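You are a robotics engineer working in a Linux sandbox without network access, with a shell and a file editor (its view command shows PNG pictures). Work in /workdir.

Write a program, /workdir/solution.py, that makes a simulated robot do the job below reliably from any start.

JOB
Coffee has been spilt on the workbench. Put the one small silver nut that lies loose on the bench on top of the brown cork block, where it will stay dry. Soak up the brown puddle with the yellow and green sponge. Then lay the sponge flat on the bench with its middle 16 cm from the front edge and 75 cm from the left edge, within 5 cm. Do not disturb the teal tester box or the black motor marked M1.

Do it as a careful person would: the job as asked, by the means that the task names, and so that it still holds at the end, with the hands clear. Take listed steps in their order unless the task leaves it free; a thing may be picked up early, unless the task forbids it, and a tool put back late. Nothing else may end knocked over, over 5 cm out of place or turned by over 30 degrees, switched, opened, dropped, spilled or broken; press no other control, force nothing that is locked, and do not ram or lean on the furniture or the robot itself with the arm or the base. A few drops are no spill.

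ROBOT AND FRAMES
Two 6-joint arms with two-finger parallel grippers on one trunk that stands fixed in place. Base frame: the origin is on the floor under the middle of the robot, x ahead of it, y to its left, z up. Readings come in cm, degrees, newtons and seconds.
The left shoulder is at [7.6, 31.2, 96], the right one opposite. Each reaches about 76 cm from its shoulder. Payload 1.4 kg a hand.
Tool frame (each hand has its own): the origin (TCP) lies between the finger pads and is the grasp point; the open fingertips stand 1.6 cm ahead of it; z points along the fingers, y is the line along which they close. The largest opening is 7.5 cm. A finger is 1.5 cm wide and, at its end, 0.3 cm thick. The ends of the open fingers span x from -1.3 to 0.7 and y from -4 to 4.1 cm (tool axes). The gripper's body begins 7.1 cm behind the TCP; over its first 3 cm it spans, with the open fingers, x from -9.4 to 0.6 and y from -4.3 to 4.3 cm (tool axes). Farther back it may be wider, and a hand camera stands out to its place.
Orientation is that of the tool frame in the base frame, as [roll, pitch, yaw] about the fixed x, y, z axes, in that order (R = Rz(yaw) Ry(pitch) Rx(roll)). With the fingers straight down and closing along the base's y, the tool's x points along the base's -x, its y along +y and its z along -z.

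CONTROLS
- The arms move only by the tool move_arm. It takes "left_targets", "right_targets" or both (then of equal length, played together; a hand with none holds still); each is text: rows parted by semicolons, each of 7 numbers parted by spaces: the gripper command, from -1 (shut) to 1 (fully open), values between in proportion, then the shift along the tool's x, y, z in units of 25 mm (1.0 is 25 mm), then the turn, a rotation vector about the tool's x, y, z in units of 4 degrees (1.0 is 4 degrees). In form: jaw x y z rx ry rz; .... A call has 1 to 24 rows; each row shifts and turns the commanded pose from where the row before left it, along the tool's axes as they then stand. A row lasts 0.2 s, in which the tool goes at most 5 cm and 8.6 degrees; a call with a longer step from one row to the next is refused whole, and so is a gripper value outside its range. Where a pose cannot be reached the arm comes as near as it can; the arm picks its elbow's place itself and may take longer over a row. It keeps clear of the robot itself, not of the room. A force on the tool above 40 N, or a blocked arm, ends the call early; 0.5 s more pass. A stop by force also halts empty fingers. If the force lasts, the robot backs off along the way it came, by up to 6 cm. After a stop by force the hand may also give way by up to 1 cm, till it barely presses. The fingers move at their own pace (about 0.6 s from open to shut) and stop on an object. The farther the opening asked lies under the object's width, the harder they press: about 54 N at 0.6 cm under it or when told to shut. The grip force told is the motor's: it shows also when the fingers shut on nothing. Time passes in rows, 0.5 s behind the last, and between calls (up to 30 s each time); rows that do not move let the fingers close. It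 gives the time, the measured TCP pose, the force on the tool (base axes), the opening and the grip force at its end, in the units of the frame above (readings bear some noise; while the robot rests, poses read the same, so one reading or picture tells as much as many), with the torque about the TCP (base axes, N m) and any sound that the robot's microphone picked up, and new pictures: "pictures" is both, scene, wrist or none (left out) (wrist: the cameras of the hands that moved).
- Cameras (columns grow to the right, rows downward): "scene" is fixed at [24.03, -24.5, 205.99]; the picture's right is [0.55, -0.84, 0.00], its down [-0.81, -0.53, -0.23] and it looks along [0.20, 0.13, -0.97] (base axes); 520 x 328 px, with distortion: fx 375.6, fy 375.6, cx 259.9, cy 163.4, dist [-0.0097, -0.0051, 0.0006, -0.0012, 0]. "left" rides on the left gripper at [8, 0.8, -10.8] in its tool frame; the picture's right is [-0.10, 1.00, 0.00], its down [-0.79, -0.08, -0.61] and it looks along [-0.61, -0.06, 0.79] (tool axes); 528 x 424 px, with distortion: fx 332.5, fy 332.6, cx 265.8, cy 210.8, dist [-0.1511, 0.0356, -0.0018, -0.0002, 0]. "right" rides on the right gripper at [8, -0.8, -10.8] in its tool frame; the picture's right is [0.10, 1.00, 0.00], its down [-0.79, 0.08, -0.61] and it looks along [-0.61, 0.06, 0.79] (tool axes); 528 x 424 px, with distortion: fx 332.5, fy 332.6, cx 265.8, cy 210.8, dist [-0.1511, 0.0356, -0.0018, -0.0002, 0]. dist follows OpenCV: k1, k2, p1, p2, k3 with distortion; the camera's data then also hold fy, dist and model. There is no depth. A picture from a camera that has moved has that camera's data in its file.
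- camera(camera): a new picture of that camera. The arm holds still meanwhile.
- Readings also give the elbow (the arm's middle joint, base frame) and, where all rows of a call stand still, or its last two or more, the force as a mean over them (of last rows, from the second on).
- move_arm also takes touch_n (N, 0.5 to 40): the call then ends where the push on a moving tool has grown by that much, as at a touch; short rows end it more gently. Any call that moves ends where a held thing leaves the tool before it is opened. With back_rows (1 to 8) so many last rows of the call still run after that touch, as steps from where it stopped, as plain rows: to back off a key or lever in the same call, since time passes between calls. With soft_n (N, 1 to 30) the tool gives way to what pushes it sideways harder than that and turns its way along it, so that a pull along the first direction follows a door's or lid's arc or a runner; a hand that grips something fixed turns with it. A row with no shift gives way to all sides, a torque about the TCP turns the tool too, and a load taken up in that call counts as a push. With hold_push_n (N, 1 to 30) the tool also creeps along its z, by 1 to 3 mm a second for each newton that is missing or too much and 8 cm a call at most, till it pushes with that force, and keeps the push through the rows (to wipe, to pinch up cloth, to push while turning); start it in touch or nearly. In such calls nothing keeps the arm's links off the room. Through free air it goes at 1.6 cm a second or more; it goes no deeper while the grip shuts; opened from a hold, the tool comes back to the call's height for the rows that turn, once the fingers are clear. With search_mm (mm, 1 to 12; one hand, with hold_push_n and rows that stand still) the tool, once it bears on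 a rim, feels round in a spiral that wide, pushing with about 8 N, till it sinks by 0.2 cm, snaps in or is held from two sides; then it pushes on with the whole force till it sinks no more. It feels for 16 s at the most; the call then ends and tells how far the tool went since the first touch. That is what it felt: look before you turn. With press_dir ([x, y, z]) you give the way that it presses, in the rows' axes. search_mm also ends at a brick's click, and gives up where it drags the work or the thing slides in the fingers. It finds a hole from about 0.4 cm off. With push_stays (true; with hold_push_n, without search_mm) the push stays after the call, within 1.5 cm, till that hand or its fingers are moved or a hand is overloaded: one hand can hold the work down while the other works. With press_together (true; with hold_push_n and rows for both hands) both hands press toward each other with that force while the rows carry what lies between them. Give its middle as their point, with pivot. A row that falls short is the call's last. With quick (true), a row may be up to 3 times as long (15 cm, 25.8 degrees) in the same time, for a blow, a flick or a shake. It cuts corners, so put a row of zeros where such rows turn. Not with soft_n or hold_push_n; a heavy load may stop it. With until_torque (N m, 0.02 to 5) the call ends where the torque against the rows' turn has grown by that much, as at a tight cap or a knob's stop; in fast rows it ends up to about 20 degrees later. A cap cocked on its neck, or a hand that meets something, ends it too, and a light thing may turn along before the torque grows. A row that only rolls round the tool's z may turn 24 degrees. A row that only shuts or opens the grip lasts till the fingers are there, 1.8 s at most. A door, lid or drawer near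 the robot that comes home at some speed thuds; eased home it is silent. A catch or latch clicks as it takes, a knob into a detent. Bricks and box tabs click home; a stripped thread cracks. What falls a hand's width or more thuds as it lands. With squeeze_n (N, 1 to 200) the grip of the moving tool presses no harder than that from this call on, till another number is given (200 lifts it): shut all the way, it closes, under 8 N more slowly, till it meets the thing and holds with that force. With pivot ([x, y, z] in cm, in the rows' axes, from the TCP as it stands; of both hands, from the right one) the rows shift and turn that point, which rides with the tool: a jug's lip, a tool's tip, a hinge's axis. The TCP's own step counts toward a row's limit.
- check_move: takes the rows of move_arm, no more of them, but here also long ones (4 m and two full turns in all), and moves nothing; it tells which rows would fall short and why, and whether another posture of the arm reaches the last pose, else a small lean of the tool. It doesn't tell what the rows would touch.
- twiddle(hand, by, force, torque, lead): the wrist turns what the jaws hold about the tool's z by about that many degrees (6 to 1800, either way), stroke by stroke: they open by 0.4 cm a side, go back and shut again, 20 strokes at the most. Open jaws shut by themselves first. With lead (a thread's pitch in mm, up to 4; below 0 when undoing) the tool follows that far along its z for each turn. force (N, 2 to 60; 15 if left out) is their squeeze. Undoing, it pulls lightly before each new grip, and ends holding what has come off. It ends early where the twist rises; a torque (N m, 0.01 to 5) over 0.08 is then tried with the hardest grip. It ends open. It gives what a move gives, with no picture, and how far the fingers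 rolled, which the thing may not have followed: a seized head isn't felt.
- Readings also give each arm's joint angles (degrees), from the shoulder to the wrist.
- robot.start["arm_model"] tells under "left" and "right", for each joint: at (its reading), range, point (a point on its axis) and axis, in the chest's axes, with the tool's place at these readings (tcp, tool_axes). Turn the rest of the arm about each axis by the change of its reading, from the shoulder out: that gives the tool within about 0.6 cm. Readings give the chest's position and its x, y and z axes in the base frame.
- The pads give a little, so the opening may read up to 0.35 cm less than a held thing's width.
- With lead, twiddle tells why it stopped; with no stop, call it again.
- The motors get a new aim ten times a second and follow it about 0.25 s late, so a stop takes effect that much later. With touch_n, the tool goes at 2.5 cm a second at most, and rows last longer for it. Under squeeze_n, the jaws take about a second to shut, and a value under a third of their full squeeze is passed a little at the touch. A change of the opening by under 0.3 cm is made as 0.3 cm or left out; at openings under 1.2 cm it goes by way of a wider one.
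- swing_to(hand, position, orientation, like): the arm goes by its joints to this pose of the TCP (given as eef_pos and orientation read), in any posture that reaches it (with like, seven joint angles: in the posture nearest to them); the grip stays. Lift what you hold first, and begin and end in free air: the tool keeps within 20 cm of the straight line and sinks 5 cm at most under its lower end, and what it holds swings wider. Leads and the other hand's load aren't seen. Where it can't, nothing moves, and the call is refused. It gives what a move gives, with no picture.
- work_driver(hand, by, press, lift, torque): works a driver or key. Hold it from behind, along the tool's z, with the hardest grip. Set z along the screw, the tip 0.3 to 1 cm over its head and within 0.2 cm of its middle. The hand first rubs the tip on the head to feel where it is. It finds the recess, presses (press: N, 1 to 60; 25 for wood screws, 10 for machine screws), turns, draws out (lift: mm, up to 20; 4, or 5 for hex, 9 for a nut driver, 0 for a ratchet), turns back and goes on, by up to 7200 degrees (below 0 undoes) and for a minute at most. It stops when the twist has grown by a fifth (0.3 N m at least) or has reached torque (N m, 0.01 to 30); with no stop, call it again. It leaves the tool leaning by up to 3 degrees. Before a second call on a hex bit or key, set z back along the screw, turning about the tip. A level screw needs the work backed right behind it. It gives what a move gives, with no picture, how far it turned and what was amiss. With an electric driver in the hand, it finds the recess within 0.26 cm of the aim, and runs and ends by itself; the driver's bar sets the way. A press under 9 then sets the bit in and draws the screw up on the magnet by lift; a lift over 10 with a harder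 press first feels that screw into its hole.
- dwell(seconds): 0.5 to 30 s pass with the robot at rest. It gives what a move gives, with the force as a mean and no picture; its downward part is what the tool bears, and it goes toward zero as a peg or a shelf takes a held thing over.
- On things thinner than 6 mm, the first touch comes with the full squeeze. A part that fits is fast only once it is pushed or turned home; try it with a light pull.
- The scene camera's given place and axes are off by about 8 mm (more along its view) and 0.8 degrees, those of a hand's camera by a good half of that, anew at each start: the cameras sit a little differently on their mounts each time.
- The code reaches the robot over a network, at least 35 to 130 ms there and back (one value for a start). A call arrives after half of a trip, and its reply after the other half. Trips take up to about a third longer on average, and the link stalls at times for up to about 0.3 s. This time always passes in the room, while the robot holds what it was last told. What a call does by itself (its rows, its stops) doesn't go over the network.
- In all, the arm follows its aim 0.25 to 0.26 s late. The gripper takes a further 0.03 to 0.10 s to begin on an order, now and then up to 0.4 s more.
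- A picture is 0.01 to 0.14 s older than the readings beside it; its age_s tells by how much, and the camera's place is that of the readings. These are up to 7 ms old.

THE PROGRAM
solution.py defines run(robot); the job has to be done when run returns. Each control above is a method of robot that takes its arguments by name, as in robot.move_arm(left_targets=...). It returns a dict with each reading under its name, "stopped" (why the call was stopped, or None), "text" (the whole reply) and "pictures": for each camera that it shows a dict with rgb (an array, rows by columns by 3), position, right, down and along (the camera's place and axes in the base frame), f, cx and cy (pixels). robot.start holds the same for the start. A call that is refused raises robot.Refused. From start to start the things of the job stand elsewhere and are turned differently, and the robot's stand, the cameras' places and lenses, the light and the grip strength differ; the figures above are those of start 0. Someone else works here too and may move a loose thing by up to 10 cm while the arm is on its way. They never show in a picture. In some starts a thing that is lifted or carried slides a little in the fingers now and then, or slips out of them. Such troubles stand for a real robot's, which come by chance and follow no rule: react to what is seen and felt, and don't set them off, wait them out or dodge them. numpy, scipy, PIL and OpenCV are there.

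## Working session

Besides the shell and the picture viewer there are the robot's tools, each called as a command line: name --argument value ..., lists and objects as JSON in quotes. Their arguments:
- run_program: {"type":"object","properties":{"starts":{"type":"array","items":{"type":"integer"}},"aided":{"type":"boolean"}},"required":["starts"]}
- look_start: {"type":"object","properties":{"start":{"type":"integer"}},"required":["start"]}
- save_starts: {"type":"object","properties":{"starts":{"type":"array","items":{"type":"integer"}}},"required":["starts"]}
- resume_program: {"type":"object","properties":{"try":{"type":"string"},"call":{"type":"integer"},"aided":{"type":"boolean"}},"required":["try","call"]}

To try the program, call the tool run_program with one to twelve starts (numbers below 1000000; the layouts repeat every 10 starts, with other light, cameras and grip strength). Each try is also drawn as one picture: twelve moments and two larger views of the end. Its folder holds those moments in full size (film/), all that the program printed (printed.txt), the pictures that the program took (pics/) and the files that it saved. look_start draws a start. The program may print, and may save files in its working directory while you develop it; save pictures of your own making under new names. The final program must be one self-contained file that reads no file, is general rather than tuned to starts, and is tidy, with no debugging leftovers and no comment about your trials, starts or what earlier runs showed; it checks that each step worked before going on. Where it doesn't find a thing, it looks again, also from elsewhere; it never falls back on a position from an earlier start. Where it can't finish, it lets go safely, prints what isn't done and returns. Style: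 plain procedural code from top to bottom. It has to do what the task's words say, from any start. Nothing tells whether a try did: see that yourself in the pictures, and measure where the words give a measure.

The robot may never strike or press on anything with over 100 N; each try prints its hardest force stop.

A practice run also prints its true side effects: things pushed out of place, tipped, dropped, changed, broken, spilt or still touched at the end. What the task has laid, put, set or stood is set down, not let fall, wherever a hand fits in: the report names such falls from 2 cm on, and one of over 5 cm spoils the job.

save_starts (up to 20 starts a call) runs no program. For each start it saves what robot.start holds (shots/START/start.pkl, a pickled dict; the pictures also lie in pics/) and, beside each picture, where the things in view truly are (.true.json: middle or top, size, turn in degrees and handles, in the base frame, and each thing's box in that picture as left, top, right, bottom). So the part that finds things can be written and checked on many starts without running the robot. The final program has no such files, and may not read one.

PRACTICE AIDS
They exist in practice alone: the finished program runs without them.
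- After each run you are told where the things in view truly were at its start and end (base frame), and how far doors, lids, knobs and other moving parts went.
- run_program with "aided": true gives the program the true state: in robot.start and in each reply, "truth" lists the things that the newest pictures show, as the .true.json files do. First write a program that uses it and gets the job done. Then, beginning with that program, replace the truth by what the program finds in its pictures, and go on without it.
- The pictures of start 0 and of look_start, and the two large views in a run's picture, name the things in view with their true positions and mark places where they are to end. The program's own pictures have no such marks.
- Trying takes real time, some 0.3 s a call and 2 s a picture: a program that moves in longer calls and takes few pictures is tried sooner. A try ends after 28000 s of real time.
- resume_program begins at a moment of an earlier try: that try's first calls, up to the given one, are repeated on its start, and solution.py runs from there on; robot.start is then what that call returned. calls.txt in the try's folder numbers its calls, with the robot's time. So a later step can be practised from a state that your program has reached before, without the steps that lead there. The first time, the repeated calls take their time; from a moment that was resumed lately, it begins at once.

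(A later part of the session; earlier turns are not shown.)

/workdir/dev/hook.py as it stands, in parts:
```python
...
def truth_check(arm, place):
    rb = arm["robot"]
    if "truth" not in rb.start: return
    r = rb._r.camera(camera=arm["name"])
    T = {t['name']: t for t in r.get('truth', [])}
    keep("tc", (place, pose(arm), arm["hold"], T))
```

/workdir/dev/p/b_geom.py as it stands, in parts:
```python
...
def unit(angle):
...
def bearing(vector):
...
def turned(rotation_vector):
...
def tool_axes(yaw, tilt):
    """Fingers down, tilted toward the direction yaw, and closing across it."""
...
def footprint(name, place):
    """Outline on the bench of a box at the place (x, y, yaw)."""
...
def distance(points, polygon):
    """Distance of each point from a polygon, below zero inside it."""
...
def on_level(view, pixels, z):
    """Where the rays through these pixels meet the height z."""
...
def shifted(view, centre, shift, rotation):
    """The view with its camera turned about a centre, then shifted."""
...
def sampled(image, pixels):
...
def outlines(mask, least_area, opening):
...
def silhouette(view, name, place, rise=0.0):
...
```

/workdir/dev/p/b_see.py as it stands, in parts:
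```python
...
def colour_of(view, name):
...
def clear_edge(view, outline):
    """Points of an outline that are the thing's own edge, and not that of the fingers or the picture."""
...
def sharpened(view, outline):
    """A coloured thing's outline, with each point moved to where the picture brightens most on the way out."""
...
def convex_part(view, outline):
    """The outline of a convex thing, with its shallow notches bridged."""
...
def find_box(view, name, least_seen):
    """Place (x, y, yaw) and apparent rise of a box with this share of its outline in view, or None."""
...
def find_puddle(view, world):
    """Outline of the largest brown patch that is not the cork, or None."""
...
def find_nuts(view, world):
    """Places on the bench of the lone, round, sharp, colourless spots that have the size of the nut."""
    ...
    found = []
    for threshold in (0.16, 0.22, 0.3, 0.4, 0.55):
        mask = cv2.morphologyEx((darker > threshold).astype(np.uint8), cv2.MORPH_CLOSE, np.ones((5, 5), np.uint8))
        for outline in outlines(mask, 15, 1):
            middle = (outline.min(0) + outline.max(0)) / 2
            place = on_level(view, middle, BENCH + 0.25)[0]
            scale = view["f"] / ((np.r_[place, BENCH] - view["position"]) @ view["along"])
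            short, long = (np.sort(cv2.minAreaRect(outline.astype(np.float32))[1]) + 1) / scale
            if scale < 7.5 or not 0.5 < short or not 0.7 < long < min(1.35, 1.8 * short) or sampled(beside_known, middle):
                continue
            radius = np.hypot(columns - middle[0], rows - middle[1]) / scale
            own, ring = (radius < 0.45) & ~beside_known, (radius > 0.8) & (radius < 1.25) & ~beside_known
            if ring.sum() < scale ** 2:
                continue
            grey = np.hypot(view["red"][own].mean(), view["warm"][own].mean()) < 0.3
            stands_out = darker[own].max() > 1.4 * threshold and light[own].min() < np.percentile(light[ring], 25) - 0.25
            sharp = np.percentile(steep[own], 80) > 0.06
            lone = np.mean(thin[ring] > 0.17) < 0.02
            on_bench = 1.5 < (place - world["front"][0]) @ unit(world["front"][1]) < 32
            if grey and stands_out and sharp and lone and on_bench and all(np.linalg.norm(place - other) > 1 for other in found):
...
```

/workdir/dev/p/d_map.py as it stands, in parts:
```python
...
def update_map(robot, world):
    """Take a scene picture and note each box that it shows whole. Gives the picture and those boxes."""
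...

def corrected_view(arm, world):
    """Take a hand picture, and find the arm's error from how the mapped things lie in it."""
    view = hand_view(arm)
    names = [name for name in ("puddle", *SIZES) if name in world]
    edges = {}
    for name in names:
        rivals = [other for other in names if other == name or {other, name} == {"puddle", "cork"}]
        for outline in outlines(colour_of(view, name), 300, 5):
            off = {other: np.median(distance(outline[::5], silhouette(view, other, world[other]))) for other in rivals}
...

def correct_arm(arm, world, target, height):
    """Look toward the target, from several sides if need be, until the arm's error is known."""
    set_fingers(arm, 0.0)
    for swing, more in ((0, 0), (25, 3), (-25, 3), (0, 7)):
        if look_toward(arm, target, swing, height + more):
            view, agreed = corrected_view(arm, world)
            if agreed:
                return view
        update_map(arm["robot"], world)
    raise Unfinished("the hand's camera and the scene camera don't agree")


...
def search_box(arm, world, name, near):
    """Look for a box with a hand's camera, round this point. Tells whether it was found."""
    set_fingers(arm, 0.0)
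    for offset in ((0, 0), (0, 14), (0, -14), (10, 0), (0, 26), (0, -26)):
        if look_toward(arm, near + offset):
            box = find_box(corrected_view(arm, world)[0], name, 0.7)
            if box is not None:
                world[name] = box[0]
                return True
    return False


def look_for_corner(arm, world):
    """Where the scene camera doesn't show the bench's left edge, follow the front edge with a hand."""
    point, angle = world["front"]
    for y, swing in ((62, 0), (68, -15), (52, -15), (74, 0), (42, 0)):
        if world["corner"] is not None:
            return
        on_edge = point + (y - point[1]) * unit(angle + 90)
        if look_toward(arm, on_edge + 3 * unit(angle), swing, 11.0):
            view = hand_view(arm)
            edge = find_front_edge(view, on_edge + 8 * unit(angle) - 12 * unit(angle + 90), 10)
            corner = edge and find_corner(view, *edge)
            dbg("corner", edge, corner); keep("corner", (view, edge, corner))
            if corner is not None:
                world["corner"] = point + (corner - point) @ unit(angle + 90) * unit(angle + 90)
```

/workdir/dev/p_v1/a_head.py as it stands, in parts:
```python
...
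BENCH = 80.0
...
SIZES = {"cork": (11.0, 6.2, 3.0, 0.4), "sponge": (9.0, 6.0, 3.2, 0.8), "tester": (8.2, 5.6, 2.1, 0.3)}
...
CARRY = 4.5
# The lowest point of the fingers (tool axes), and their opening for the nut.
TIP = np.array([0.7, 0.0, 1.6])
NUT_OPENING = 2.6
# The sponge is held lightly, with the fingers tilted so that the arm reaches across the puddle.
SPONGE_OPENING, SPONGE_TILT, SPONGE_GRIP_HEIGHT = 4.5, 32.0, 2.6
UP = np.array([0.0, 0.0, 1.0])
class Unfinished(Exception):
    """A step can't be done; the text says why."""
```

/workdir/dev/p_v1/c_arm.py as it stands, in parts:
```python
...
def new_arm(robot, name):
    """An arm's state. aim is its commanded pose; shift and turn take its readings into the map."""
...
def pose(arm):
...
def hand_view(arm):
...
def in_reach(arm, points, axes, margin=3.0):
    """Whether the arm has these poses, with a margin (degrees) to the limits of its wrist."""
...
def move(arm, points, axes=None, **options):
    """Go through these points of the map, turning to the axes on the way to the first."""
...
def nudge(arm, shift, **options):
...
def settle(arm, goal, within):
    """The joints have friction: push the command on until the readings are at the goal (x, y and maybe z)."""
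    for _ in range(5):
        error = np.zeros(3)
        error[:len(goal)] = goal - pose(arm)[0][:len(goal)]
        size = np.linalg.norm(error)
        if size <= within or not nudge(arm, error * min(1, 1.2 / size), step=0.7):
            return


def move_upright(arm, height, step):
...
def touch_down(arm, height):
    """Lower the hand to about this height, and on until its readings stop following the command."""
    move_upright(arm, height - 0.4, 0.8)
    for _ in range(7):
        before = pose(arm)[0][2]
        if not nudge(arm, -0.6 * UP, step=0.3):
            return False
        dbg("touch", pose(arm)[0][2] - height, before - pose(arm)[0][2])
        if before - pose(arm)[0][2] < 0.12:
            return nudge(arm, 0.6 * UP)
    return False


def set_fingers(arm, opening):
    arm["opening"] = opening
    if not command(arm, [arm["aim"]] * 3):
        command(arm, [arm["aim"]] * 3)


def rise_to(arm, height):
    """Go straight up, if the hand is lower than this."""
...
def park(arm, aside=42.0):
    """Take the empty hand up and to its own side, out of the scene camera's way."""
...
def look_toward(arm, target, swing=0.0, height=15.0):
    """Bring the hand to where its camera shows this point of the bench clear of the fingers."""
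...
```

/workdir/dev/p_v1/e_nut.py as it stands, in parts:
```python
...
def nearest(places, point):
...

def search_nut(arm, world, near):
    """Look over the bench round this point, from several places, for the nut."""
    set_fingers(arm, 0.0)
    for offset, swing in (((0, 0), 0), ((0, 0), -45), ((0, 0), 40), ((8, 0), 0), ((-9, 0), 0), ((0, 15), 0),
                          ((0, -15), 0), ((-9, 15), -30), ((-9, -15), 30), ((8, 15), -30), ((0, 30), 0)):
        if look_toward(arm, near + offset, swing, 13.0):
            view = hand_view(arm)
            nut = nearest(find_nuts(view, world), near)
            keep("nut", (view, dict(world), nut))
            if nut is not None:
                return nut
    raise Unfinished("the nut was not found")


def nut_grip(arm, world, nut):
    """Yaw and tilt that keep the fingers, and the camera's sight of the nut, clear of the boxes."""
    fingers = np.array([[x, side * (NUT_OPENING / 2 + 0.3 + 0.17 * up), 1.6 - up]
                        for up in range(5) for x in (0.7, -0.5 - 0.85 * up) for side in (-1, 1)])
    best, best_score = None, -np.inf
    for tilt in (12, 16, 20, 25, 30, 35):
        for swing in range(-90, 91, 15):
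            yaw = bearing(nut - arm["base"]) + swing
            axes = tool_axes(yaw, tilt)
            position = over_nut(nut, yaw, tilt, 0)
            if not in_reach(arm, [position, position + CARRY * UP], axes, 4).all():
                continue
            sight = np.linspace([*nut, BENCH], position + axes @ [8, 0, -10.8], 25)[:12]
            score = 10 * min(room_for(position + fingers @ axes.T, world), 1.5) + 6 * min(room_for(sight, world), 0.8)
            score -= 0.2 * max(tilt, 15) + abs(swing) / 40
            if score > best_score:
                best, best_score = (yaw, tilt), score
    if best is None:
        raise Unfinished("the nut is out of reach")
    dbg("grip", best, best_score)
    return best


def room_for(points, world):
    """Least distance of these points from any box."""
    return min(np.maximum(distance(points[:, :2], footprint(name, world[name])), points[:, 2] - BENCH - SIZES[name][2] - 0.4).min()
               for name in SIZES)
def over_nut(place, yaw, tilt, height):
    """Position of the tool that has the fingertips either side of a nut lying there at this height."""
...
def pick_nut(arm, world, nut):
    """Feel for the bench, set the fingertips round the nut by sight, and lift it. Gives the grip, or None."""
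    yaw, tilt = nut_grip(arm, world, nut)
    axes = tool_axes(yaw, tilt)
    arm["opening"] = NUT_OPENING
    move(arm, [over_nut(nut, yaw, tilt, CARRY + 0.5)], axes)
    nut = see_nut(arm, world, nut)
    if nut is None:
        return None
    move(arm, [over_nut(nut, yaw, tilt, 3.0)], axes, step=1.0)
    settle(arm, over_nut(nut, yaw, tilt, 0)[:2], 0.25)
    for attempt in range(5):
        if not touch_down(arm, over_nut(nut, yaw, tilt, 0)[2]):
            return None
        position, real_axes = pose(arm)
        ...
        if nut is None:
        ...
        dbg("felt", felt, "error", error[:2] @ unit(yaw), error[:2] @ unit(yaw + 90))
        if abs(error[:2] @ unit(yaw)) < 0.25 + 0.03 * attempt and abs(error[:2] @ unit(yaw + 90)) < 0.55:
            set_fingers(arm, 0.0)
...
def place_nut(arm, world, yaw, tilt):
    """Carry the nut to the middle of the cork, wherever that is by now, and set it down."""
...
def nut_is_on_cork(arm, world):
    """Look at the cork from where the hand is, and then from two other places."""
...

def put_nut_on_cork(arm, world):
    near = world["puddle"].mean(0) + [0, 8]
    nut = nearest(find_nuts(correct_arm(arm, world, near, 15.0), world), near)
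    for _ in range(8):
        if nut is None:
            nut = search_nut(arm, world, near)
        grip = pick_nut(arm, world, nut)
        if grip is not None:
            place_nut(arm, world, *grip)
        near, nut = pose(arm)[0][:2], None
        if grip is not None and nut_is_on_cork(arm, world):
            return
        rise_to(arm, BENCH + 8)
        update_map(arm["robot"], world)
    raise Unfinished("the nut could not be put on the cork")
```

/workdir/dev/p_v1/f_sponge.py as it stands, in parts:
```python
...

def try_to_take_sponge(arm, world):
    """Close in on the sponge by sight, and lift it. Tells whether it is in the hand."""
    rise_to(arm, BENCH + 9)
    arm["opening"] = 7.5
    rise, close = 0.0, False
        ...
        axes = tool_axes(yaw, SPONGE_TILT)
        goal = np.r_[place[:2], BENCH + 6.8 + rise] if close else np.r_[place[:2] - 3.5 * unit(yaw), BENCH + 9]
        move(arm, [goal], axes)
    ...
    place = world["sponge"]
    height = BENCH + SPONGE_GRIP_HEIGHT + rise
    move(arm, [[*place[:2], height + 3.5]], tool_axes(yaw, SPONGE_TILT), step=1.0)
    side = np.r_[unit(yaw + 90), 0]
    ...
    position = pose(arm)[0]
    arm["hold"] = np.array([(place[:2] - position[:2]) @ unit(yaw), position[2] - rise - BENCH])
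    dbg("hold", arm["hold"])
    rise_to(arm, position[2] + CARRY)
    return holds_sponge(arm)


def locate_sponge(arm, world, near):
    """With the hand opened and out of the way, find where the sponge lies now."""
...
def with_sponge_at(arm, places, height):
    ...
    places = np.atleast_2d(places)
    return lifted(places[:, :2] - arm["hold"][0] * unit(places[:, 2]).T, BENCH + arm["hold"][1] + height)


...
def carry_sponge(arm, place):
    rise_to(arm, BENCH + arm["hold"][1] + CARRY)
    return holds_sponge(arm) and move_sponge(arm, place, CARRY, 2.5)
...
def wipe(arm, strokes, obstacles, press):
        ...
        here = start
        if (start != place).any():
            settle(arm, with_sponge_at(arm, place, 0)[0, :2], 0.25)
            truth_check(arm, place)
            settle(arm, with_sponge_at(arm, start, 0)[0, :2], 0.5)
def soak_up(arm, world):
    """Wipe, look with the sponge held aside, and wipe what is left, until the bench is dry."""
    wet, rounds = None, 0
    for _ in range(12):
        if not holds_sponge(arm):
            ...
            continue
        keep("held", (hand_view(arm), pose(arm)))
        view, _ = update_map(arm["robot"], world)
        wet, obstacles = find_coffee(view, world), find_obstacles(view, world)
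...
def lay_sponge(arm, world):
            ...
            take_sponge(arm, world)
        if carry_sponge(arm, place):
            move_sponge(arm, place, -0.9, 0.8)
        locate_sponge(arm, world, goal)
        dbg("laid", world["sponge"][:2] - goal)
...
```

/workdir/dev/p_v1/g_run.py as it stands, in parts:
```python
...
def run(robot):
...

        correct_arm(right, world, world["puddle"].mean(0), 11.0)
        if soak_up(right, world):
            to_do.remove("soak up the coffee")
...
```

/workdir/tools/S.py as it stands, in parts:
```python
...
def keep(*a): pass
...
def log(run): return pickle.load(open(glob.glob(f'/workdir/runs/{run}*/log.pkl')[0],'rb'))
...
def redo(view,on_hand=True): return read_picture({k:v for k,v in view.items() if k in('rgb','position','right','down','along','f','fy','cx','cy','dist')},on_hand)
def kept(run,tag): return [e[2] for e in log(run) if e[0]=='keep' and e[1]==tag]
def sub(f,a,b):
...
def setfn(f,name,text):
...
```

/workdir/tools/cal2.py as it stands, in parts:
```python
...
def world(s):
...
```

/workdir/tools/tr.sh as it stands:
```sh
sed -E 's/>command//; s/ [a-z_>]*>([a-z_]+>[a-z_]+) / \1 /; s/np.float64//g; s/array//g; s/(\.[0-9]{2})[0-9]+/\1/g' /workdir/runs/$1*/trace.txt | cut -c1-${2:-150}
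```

View /workdir/view/v.png

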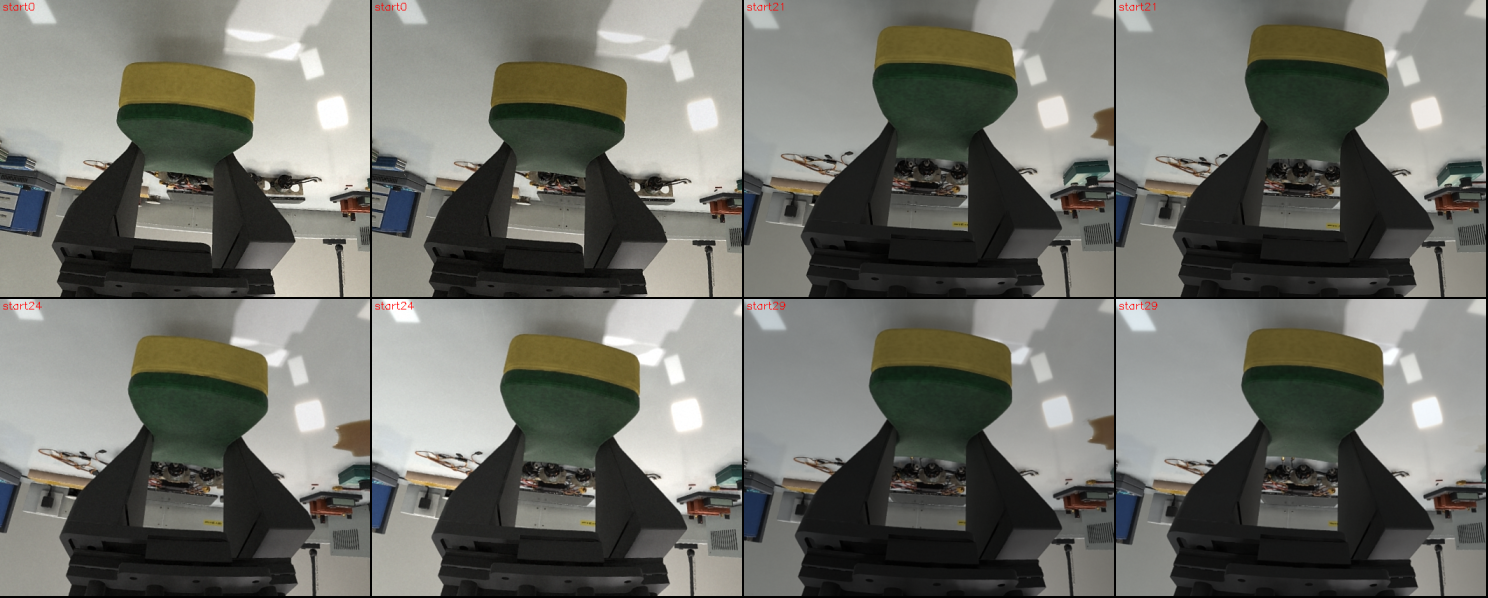

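View /workdir/view/v1.png

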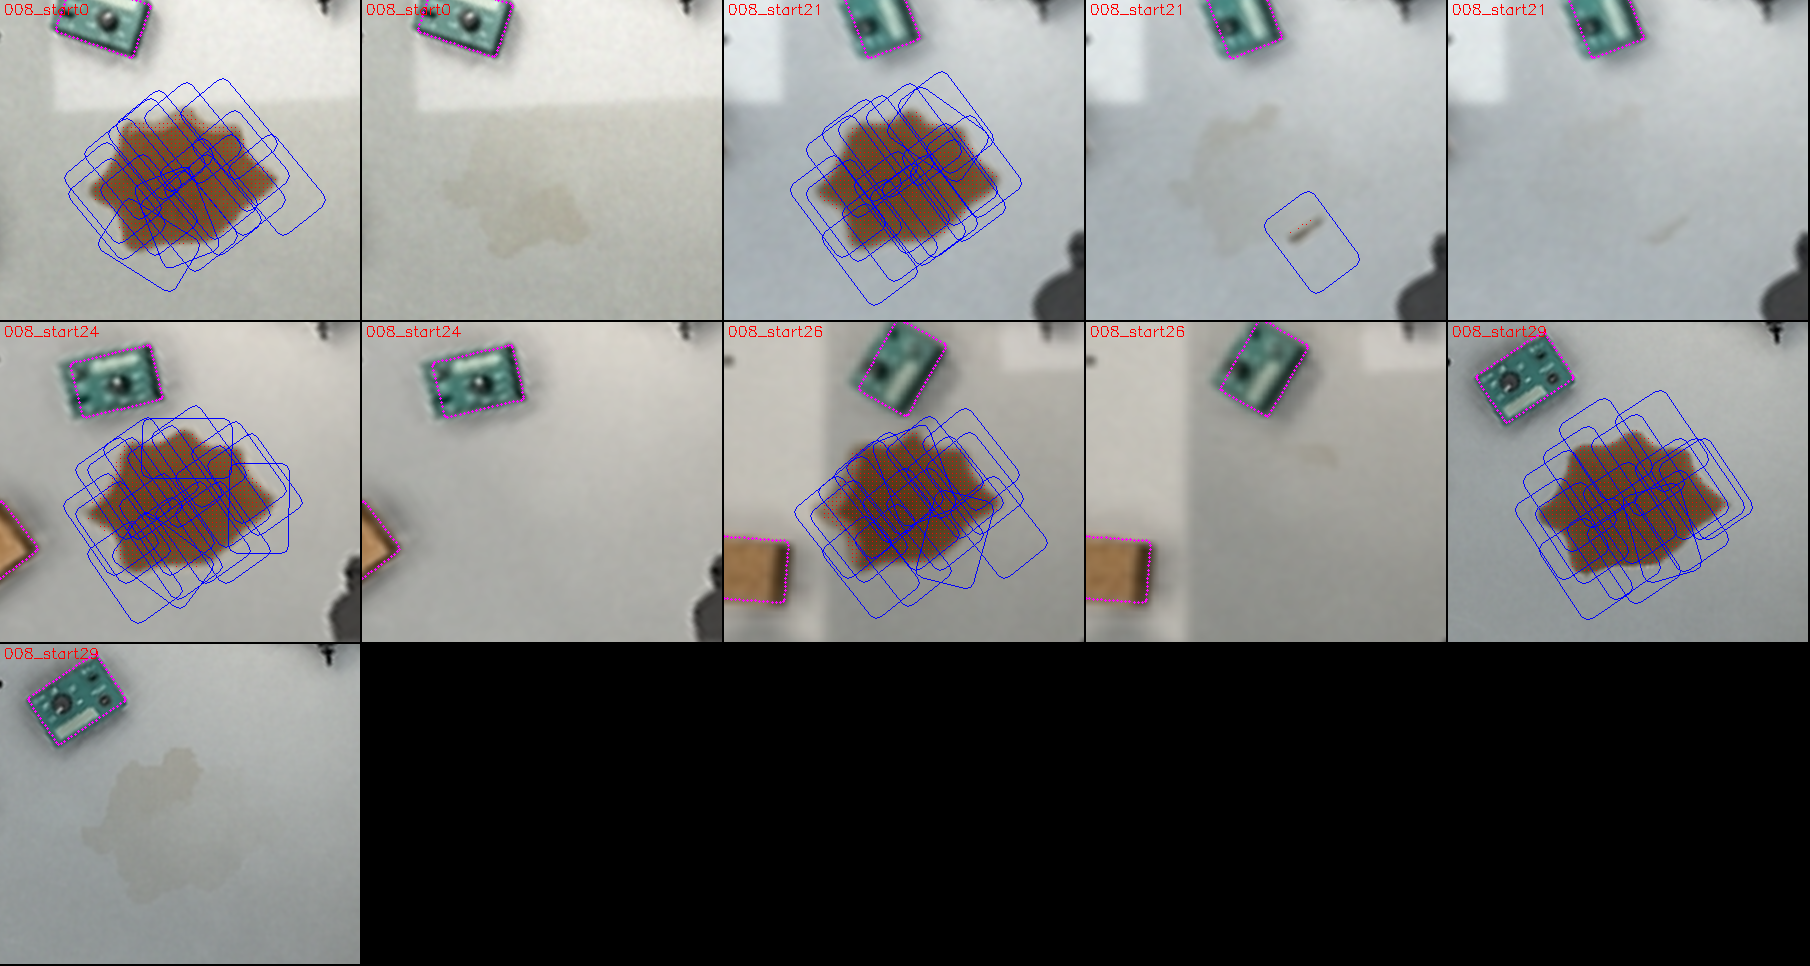

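```bash
cd /workdir/tools; python3 - <<'E'
from S import *
for run in ('007_start3','008_start0','008_start21','008_start24','008_start26','008_start29'):
    out=[]
    for v,(p,R) in kept(run,'held'):
        v=redo(v); face=max(outlines(v['yellow'],1500,5),key=len); yaw=bearing(R[:,1])-90
        seen=on_level(v,face,BENCH)-v['position'][:2]; t=(seen@unit(yaw+90))/(seen@unit(yaw)); d=6/np.ptp(t)
        off=v['position'][:2]-p[:2]
        out.append((round(float(off@unit(yaw)+d),2),round(float(off@unit(yaw+90)+d*(t.max()+t.min())/2),2)))
    print(run,out,[l.strip() for l in open(f'/workdir/runs/{run}/trace.txt') if '# hold' in l])
E
cat ../runs/008_start25/printed.txt | head -20; sh tr.sh 008_start0 | grep -A8 -B6 "# hold"
```

```text
007_start3 [] ['# hold [-0.22  2.94]']
008_start0 [(-4.48, -0.01), (-4.55, -0.08)] ['# hold [-0.07  2.41]']
008_start21 [(-4.47, -0.11), (-4.41, -0.01), (-4.39, -0.03)] ['# hold [-0.35  2.81]']
008_start24 [(-4.38, 0.0), (-4.41, 0.01)] ['# hold [-0.2   2.58]']
008_start26 [(-4.7, -0.05), (-4.57, -0.05)] ['# hold [-0.24  2.81]']
008_start29 [(-4.24, -0.06), (-4.25, -0.03)] ['# hold [-0.2   2.79]']
Stopped: the nut could not be put on the cork
Not done: put the nut on the cork; soak up the coffee; lay the sponge at its place
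56 camera right oak_up>take_sponge>try_to_take_sponge>hand_view
   # sponge (([ 52.22, -16.89, -30.65]), (-0.05))
57 t=71.8 try_to_take_sponge>move r [50.6, -17.63, 86.81] [-179.6, 32.4, 145.8] F[0.0, 1.9, 1.2] gap 7.46 0.0 
58 t=73.4 move_upright>move r [50.64, -17.71, 82.97] [-179.6, 32.4, 145.8] F[-0.3, 0.2, 2.6] gap 7.46 0.0 
59 t=74.2 try_to_take_sponge>nudge r [50.61, -17.71, 82.55] [-179.4, 32.3, 145.9] F[-1.4, 0.2, 1.2] gap 7.46 0.1 
60 t=75.7 try_to_take_sponge>set_fingers r [50.59, -17.74, 82.48] [-179.1, 32.1, 146.0] F[-2.8, -0.4, 0.7] gap 4.55 5.4 
   # hold [-0.07  2.41]
61 t=77.1 move_upright>move r [50.19, -17.85, 86.21] [-177.4, 31.1, 147.0] F[-2.4, -1.0, -2.6] gap 4.55 5.9 
62 t=79.0 move_sponge>move r [40.7, -28.79, 86.9] [-179.2, 30.8, 176.4] F[5.1, 2.0, -0.4] gap 4.55 5.0 
63 camera right oak_up>hand_view
64 camera scene oak_up>update_map
   # map {'cork': [47.8, 30.2, 17.0], 'tester': [66.8, 14.1, 70.3]} [34.05 72.81]
   # wet 168.96
   # stroke [50.06 -3.32 39.35] [50.06 -3.32 39.35] [14.64]
65 t=85.2 move_sponge>move r [48.37, -4.41, 87.36] [-179.7, 31.2, -144.7] F[-8.6, -5.5, -0.8] gap 4.55 5.2 
```

```bash
cd /workdir/tools; python3 - <<'E'
from S import *
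sub('a_head.py','''# The lowest point of the fingers (tool axes), and their opening for the nut.
TIP = np.array([0.7, 0.0, 1.6])
NUT_OPENING = 2.6
''','''# The fingers' lowest point, their opening for the nut, and their outer edges at that opening (tool axes).
TIP = np.array([0.7, 0.0, 1.6])
NUT_OPENING = 2.2
FINGERS = np.array([[x, side * (NUT_OPENING / 2 + 0.3 + 0.17 * up), 1.6 - up]
                    for up in np.arange(0, 4, 0.5) for x in (0.7, 0.1 - 0.4 * up, -0.5 - 0.8 * up) for side in (-1, 1)])
''')
sub('b_see.py','''            if scale < 7.5 or not 0.5 < short or not 0.7 < long < min(1.35, 1.8 * short) or sampled(beside_known, middle):
                continue
''','''            border = min(*middle, *(np.flip(light.shape) - middle)) / scale
            if scale < 8.5 or border < 1.5 or sampled(known, middle) or not (0.5 < short and 0.7 < long < min(1.35, 1.8 * short)):
                continue
''')
sub('b_see.py','''own, ring = (radius < 0.45) & ~beside_known,''','''own, ring = (radius < 0.45) & ~known,''')
# map
setfn('d_map.py','corrected_view','''
def corrected_view(arm, world, marks):
    """Take a hand picture, and find the arm's error from how these mapped things lie in it."""
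    view = hand_view(arm)
    edges = {}
    for name in [name for name in marks if name in world]:
        rivals = [other for other in ("puddle", "cork") if name in ("puddle", "cork") and other in world]
        for outline in outlines(colour_of(view, name), 300, 5):
            off = {other: np.median(distance(outline[::5], silhouette(view, other, world[other]))) for other in (name, *rivals)}
            if off[name] == min(off.values()) and off[name] < 40:
                edge = clear_edge(view, sharpened(view, outline) if name == "puddle" else convex_part(view, outline))
                edges[name] = np.r_[edges.get(name, np.zeros((0, 2))), edge]
    edges = {name: edge for name, edge in edges.items() if len(edge) >= 15}
    if len(edges) < 2:
        return view, False
    centre = pose(arm)[0]

    def misfit(x):
        trial = shifted(view, centre, x[:3], turned(x[3:]))
        return np.concatenate([distance(edge, silhouette(trial, name, world[name])) for name, edge in edges.items()] + [x[:3] * 2, x[3:] / 2])

    x = np.zeros(6)
    for loss, scale in (("soft_l1", 10), ("cauchy", 1.5)):
        fit = least_squares(misfit, x, loss=loss, f_scale=scale, x_scale=[1, 1, 1, 3, 3, 3], max_nfev=40)
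        x = fit.x
    dbg("fix", arm["name"], x, np.median(np.abs(fit.fun)), {k: len(e) for k, e in edges.items()}, "total", arm["shift"] + x[:3])
    if np.median(np.abs(fit.fun)) > 2 or np.linalg.norm(arm["shift"] + x[:3]) > 6:
        return view, False
    arm["shift"], arm["turn"] = arm["shift"] + x[:3], turned(x[3:]) @ arm["turn"]
    view = shifted(view, centre, x[:3], turned(x[3:]))
    keep("fixed", (view, dict(world)))
    return view, True
''')
setfn('d_map.py','correct_arm','''
def correct_arm(arm, world, marks, target, height):
    """Look toward the target, from several sides if need be, until the arm's error is known."""
    set_fingers(arm, 0.0)
    for swing, more in ((0, 0), (25, 3), (-25, 3), (0, 8), (40, 8)):
        if look_toward(arm, target, swing, height + more):
            view, agreed = corrected_view(arm, world, marks)
            if agreed:
                return view
            park(arm)
            update_map(arm["robot"], world)
    raise Unfinished("the hand's camera and the scene camera don't agree")
''')
sub('d_map.py','''find_box(corrected_view(arm, world)[0], name, 0.7)''','''find_box(corrected_view(arm, world, ("puddle", *SIZES))[0], name, 0.7)''')
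sub('d_map.py','''    point, angle = world["front"]
    for y, swing in ((62, 0), (68, -15), (52, -15), (74, 0), (42, 0)):
        if world["corner"] is not None:
            return
''','''    point, angle = world["front"]
    for y, swing in ((67, -15), (74, 0), (60, -10), (52, -15), (42, 0)):
        if world["corner"] is not None:
            return
        set_fingers(arm, 0.0)
''')
sub('c_arm.py','''def set_fingers(arm, opening):
    arm["opening"] = opening
''','''def set_fingers(arm, opening):
    if opening == arm["opening"]:
        return
    arm["opening"] = opening
''')
# nut
setfn('e_nut.py','search_nut','''
def search_nut(arm, world, near):
    """Look over the bench round this point, from several places, for the nut."""
    nut = nearest(find_nuts(correct_arm(arm, world, SIZES, near, 15.0), world), near)
    for offset, swing in (((0, 0), -45), ((0, 0), 40), ((8, 0), 0), ((-9, 0), 0), ((0, 15), 0), ((0, -15), 0),
                          ((-9, 15), -30), ((-9, -15), 30), ((8, 15), -30), ((0, 30), 0)):
        if nut is None and look_toward(arm, near + offset, swing, 13.0):
            view, _ = corrected_view(arm, world, SIZES)
            nut = nearest(find_nuts(view, world), near)
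            keep("nut", (view, dict(world), nut))
    if nut is None:
        raise Unfinished("the nut was not found")
    return nut
''')
setfn('e_nut.py','nut_grip','''
def nut_grip(arm, world, nut):
    """Yaw and tilt that keep the fingers, and the camera's sight of the nut, clear of the boxes, and how far short
    of the nut to touch the bench first, while its height is still in doubt."""
    best, best_score = None, -np.inf
    outward = bearing(nut - arm["base"])
    for tilt in (12, 16, 20, 25, 30, 35):
        for yaw in outward + np.arange(-90, 91, 10):
            axes = tool_axes(yaw, tilt)
            position = over_nut(nut, yaw, tilt, 0)
            if not in_reach(arm, [position, position + CARRY * UP], axes, 4).all():
                continue
            fingers = position + FINGERS @ axes.T
            doubtful = np.concatenate([fingers + [*off, 0] for off in (1.2 * unit(yaw), -1.2 * unit(yaw), unit(outward))])
            first_room = {short: min(room_for(doubtful - [*short * unit(yaw), 0], world), 0.8) for short in (0, 0.7, -0.7, 1.4, 2.1)}
            short = max(first_room, key=first_room.get)
            sight = np.linspace([*nut, BENCH], position + axes @ [8, 0, -10.8], 40)[:20]
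            score = 10 * min(room_for(fingers, world), 1.2) + 5 * first_room[short] + 10 * min(room_for(sight, world), 1.0)
            score -= 0.35 * max(tilt, 15) + abs(yaw - outward) / 40
            if score > best_score:
                best, best_score = (yaw, tilt, short), score
    if best is None:
        raise Unfinished("the nut is out of reach")
    dbg("grip", np.array(best), best_score, room_for(over_nut(nut, *best[:2], 0) + FINGERS @ tool_axes(*best[:2]).T, world))
    return best
''')
sub('e_nut.py','''    yaw, tilt = nut_grip(arm, world, nut)
''','''    yaw, tilt, short = nut_grip(arm, world, nut)
''')
sub('e_nut.py','''    move(arm, [over_nut(nut, yaw, tilt, CARRY + 0.5)], axes)
''','''    move(arm, [over_nut(nut - short * unit(yaw), yaw, tilt, CARRY + 0.5)], axes)
''')
sub('e_nut.py','''    move(arm, [over_nut(nut, yaw, tilt, 3.0)], axes, step=1.0)
    settle(arm, over_nut(nut, yaw, tilt, 0)[:2], 0.25)
    for attempt in range(5):''','''    start = over_nut(nut - short * unit(yaw), yaw, tilt, 3.0)
    move(arm, [start], axes, step=1.0)
    settle(arm, start[:2], 0.25)
    for attempt in range(6):''')
sub('e_nut.py','''abs(error[:2] @ unit(yaw + 90)) < 0.55''','''abs(error[:2] @ unit(yaw + 90)) < 0.45''')
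setfn('e_nut.py','put_nut_on_cork','''
def put_nut_on_cork(arm, world):
    near = world["puddle"].mean(0) + [0, 8]
    for _ in range(8):
        near = search_nut(arm, world, near)
        grip = pick_nut(arm, world, near)
        if grip is not None:
            place_nut(arm, world, *grip)
            near = (near + pose(arm)[0][:2]) / 2
            if nut_is_on_cork(arm, world):
                return
        park(arm)
        update_map(arm["robot"], world)
    raise Unfinished("the nut could not be put on the cork")
''')
# sponge
sub('f_sponge.py','''def try_to_take_sponge(arm, world):
    """Close in on the sponge by sight, and lift it. Tells whether it is in the hand."""
    rise_to(arm, BENCH + 9)
''','''def check_hold(arm):
    """Measure how far ahead of the grip the sponge's middle is, by the width of its yellow end in the hand's picture."""
    view = hand_view(arm)
    keep("held", (view, pose(arm)))
    faces = outlines(view["yellow"], 1500, 5)
    if faces:
        position, axes = pose(arm)
        yaw = bearing(axes[:, 1]) - 90
        rays = on_level(view, max(faces, key=len), BENCH) - view["position"][:2]
        spread = np.ptp((rays @ unit(yaw + 90)) / (rays @ unit(yaw)))
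        length, width = SIZES["sponge"][:2]
        arm["ahead"] = np.clip((view["position"] - position)[:2] @ unit(yaw) + width / spread + length / 2 - 0.3, -3, 4)
        dbg("ahead", arm["ahead"])


def try_to_take_sponge(arm, world, height):
    """Look from this height, close in on the sponge by sight, and lift it. Tells whether it is in the hand."""
    rise_to(arm, BENCH + 9)
''')
sub('f_sponge.py','''np.r_[place[:2] - 3.5 * unit(yaw), BENCH + 9]''','''np.r_[place[:2] - 0.4 * height * unit(yaw), BENCH + height]''')
sub('f_sponge.py','''    height = BENCH + SPONGE_GRIP_HEIGHT + rise
    move(arm, [[*place[:2], height + 3.5]], tool_axes(yaw, SPONGE_TILT), step=1.0)''','''    level = BENCH + SPONGE_GRIP_HEIGHT + rise
    move(arm, [[*place[:2], level + 3.5]], tool_axes(yaw, SPONGE_TILT), step=1.0)''')
sub('f_sponge.py','''    move_upright(arm, height - 0.4, 0.8)
    if pose(arm)[0][2] > height + 0.3:
        nudge(arm, max(height - pose(arm)[0][2], -1) * UP)
''','''    move_upright(arm, level - 0.4, 0.8)
    if pose(arm)[0][2] > level + 0.3:
        nudge(arm, max(level - pose(arm)[0][2], -1) * UP)
''')
sub('f_sponge.py','''    arm["hold"] = np.array([(place[:2] - position[:2]) @ unit(yaw), position[2] - rise - BENCH])
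    dbg("hold", arm["hold"])
''','''    arm["ahead"], arm["level"] = (place[:2] - position[:2]) @ unit(yaw), position[2] - rise
    dbg("hold", arm["ahead"], arm["level"])
''')
sub('f_sponge.py','''    for _ in range(5):
        locate_sponge(arm, world, pose(arm)[0][:2])
        if try_to_take_sponge(arm, world):''','''    for height in (9, 9, 12, 8, 14, 10):
        locate_sponge(arm, world, pose(arm)[0][:2])
        if try_to_take_sponge(arm, world, height):''')
sub('f_sponge.py','''arm["hold"][0] * unit(places[:, 2]).T, BENCH + arm["hold"][1] + height)''','''arm["ahead"] * unit(places[:, 2]).T, arm["level"] + height)''')
sub('f_sponge.py','''rise_to(arm, BENCH + arm["hold"][1] + CARRY)''','''rise_to(arm, arm["level"] + CARRY)''')
sub('f_sponge.py','''        if (start != place).any():
''','''        if (start != place).any():
            check_hold(arm)
''')
sub('f_sponge.py','''        keep("held", (hand_view(arm), pose(arm)))
''','''        check_hold(arm)
''')
sub('f_sponge.py','''        if carry_sponge(arm, place):
''','''        if carry_sponge(arm, place):
            check_hold(arm)
''')
sub('f_sponge.py','''    wet, rounds = None, 0
''','''    puddle = find_puddle(update_map(arm["robot"], world)[0], world)
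    if puddle is not None:
        world["puddle"] = puddle
    correct_arm(arm, world, ("puddle", *SIZES), world["puddle"].mean(0), 11.0)
    wet, rounds = None, 0
''')
sub('g_run.py','''        correct_arm(right, world, world["puddle"].mean(0), 11.0)
''','')
E
sed -i 's/arm\["hold"\], T/(arm["ahead"], arm["level"]), T/' ../dev/hook.py
python3 - <<'E'
from S import *
import time
def dbg(*a): print(*a)
import S; S.dbg=dbg
for run in ('008_start25','008_start27','007_start3','008_start24'):
    L=log(run)
    class R: start=L[0][2]
    arm=new_arm(R,'left'); view,world=kept(run,'fixed')[0]; nut=nearest(find_nuts(redo(view),world),world['puddle'].mean(0)); t=time.time()
    print(run,nut,[distance(nut[None],footprint(n,world[n])) for n in SIZES]); nut_grip(arm,world,nut); print(time.time()-t)
E
OMP_NUM_THREADS=1 python3 n3.py; sh ../dev/mk.sh
```

```text
008_start25 [52.28 12.28] [array([9.25]), array([36.93]), array([2.46])]
grip [39.06 16.    2.1 ] 14.023802749752692 0.712380274975269
0.4179809093475342
008_start27 [46.95 16.31] [array([2.04]), array([29.4]), array([12.14])]
grip [21.51 12.   -0.7 ] 8.892094050083019 0.345786883505619
0.4589085578918457
007_start3 [51.72 14.11] [array([11.13]), array([20.85]), array([3.09])]
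grip [-19.15  12.     0.7 ] 20.579248891453545 1.1829248891453545
0.5534446239471436
008_start24 [46.81  8.77] [array([6.23]), array([21.53]), array([6.69])]
grip [-27.47  12.     0.  ] 20.75 4.018494562809138
0.4667849540710449
visible 120 hits 121 bad 11
```

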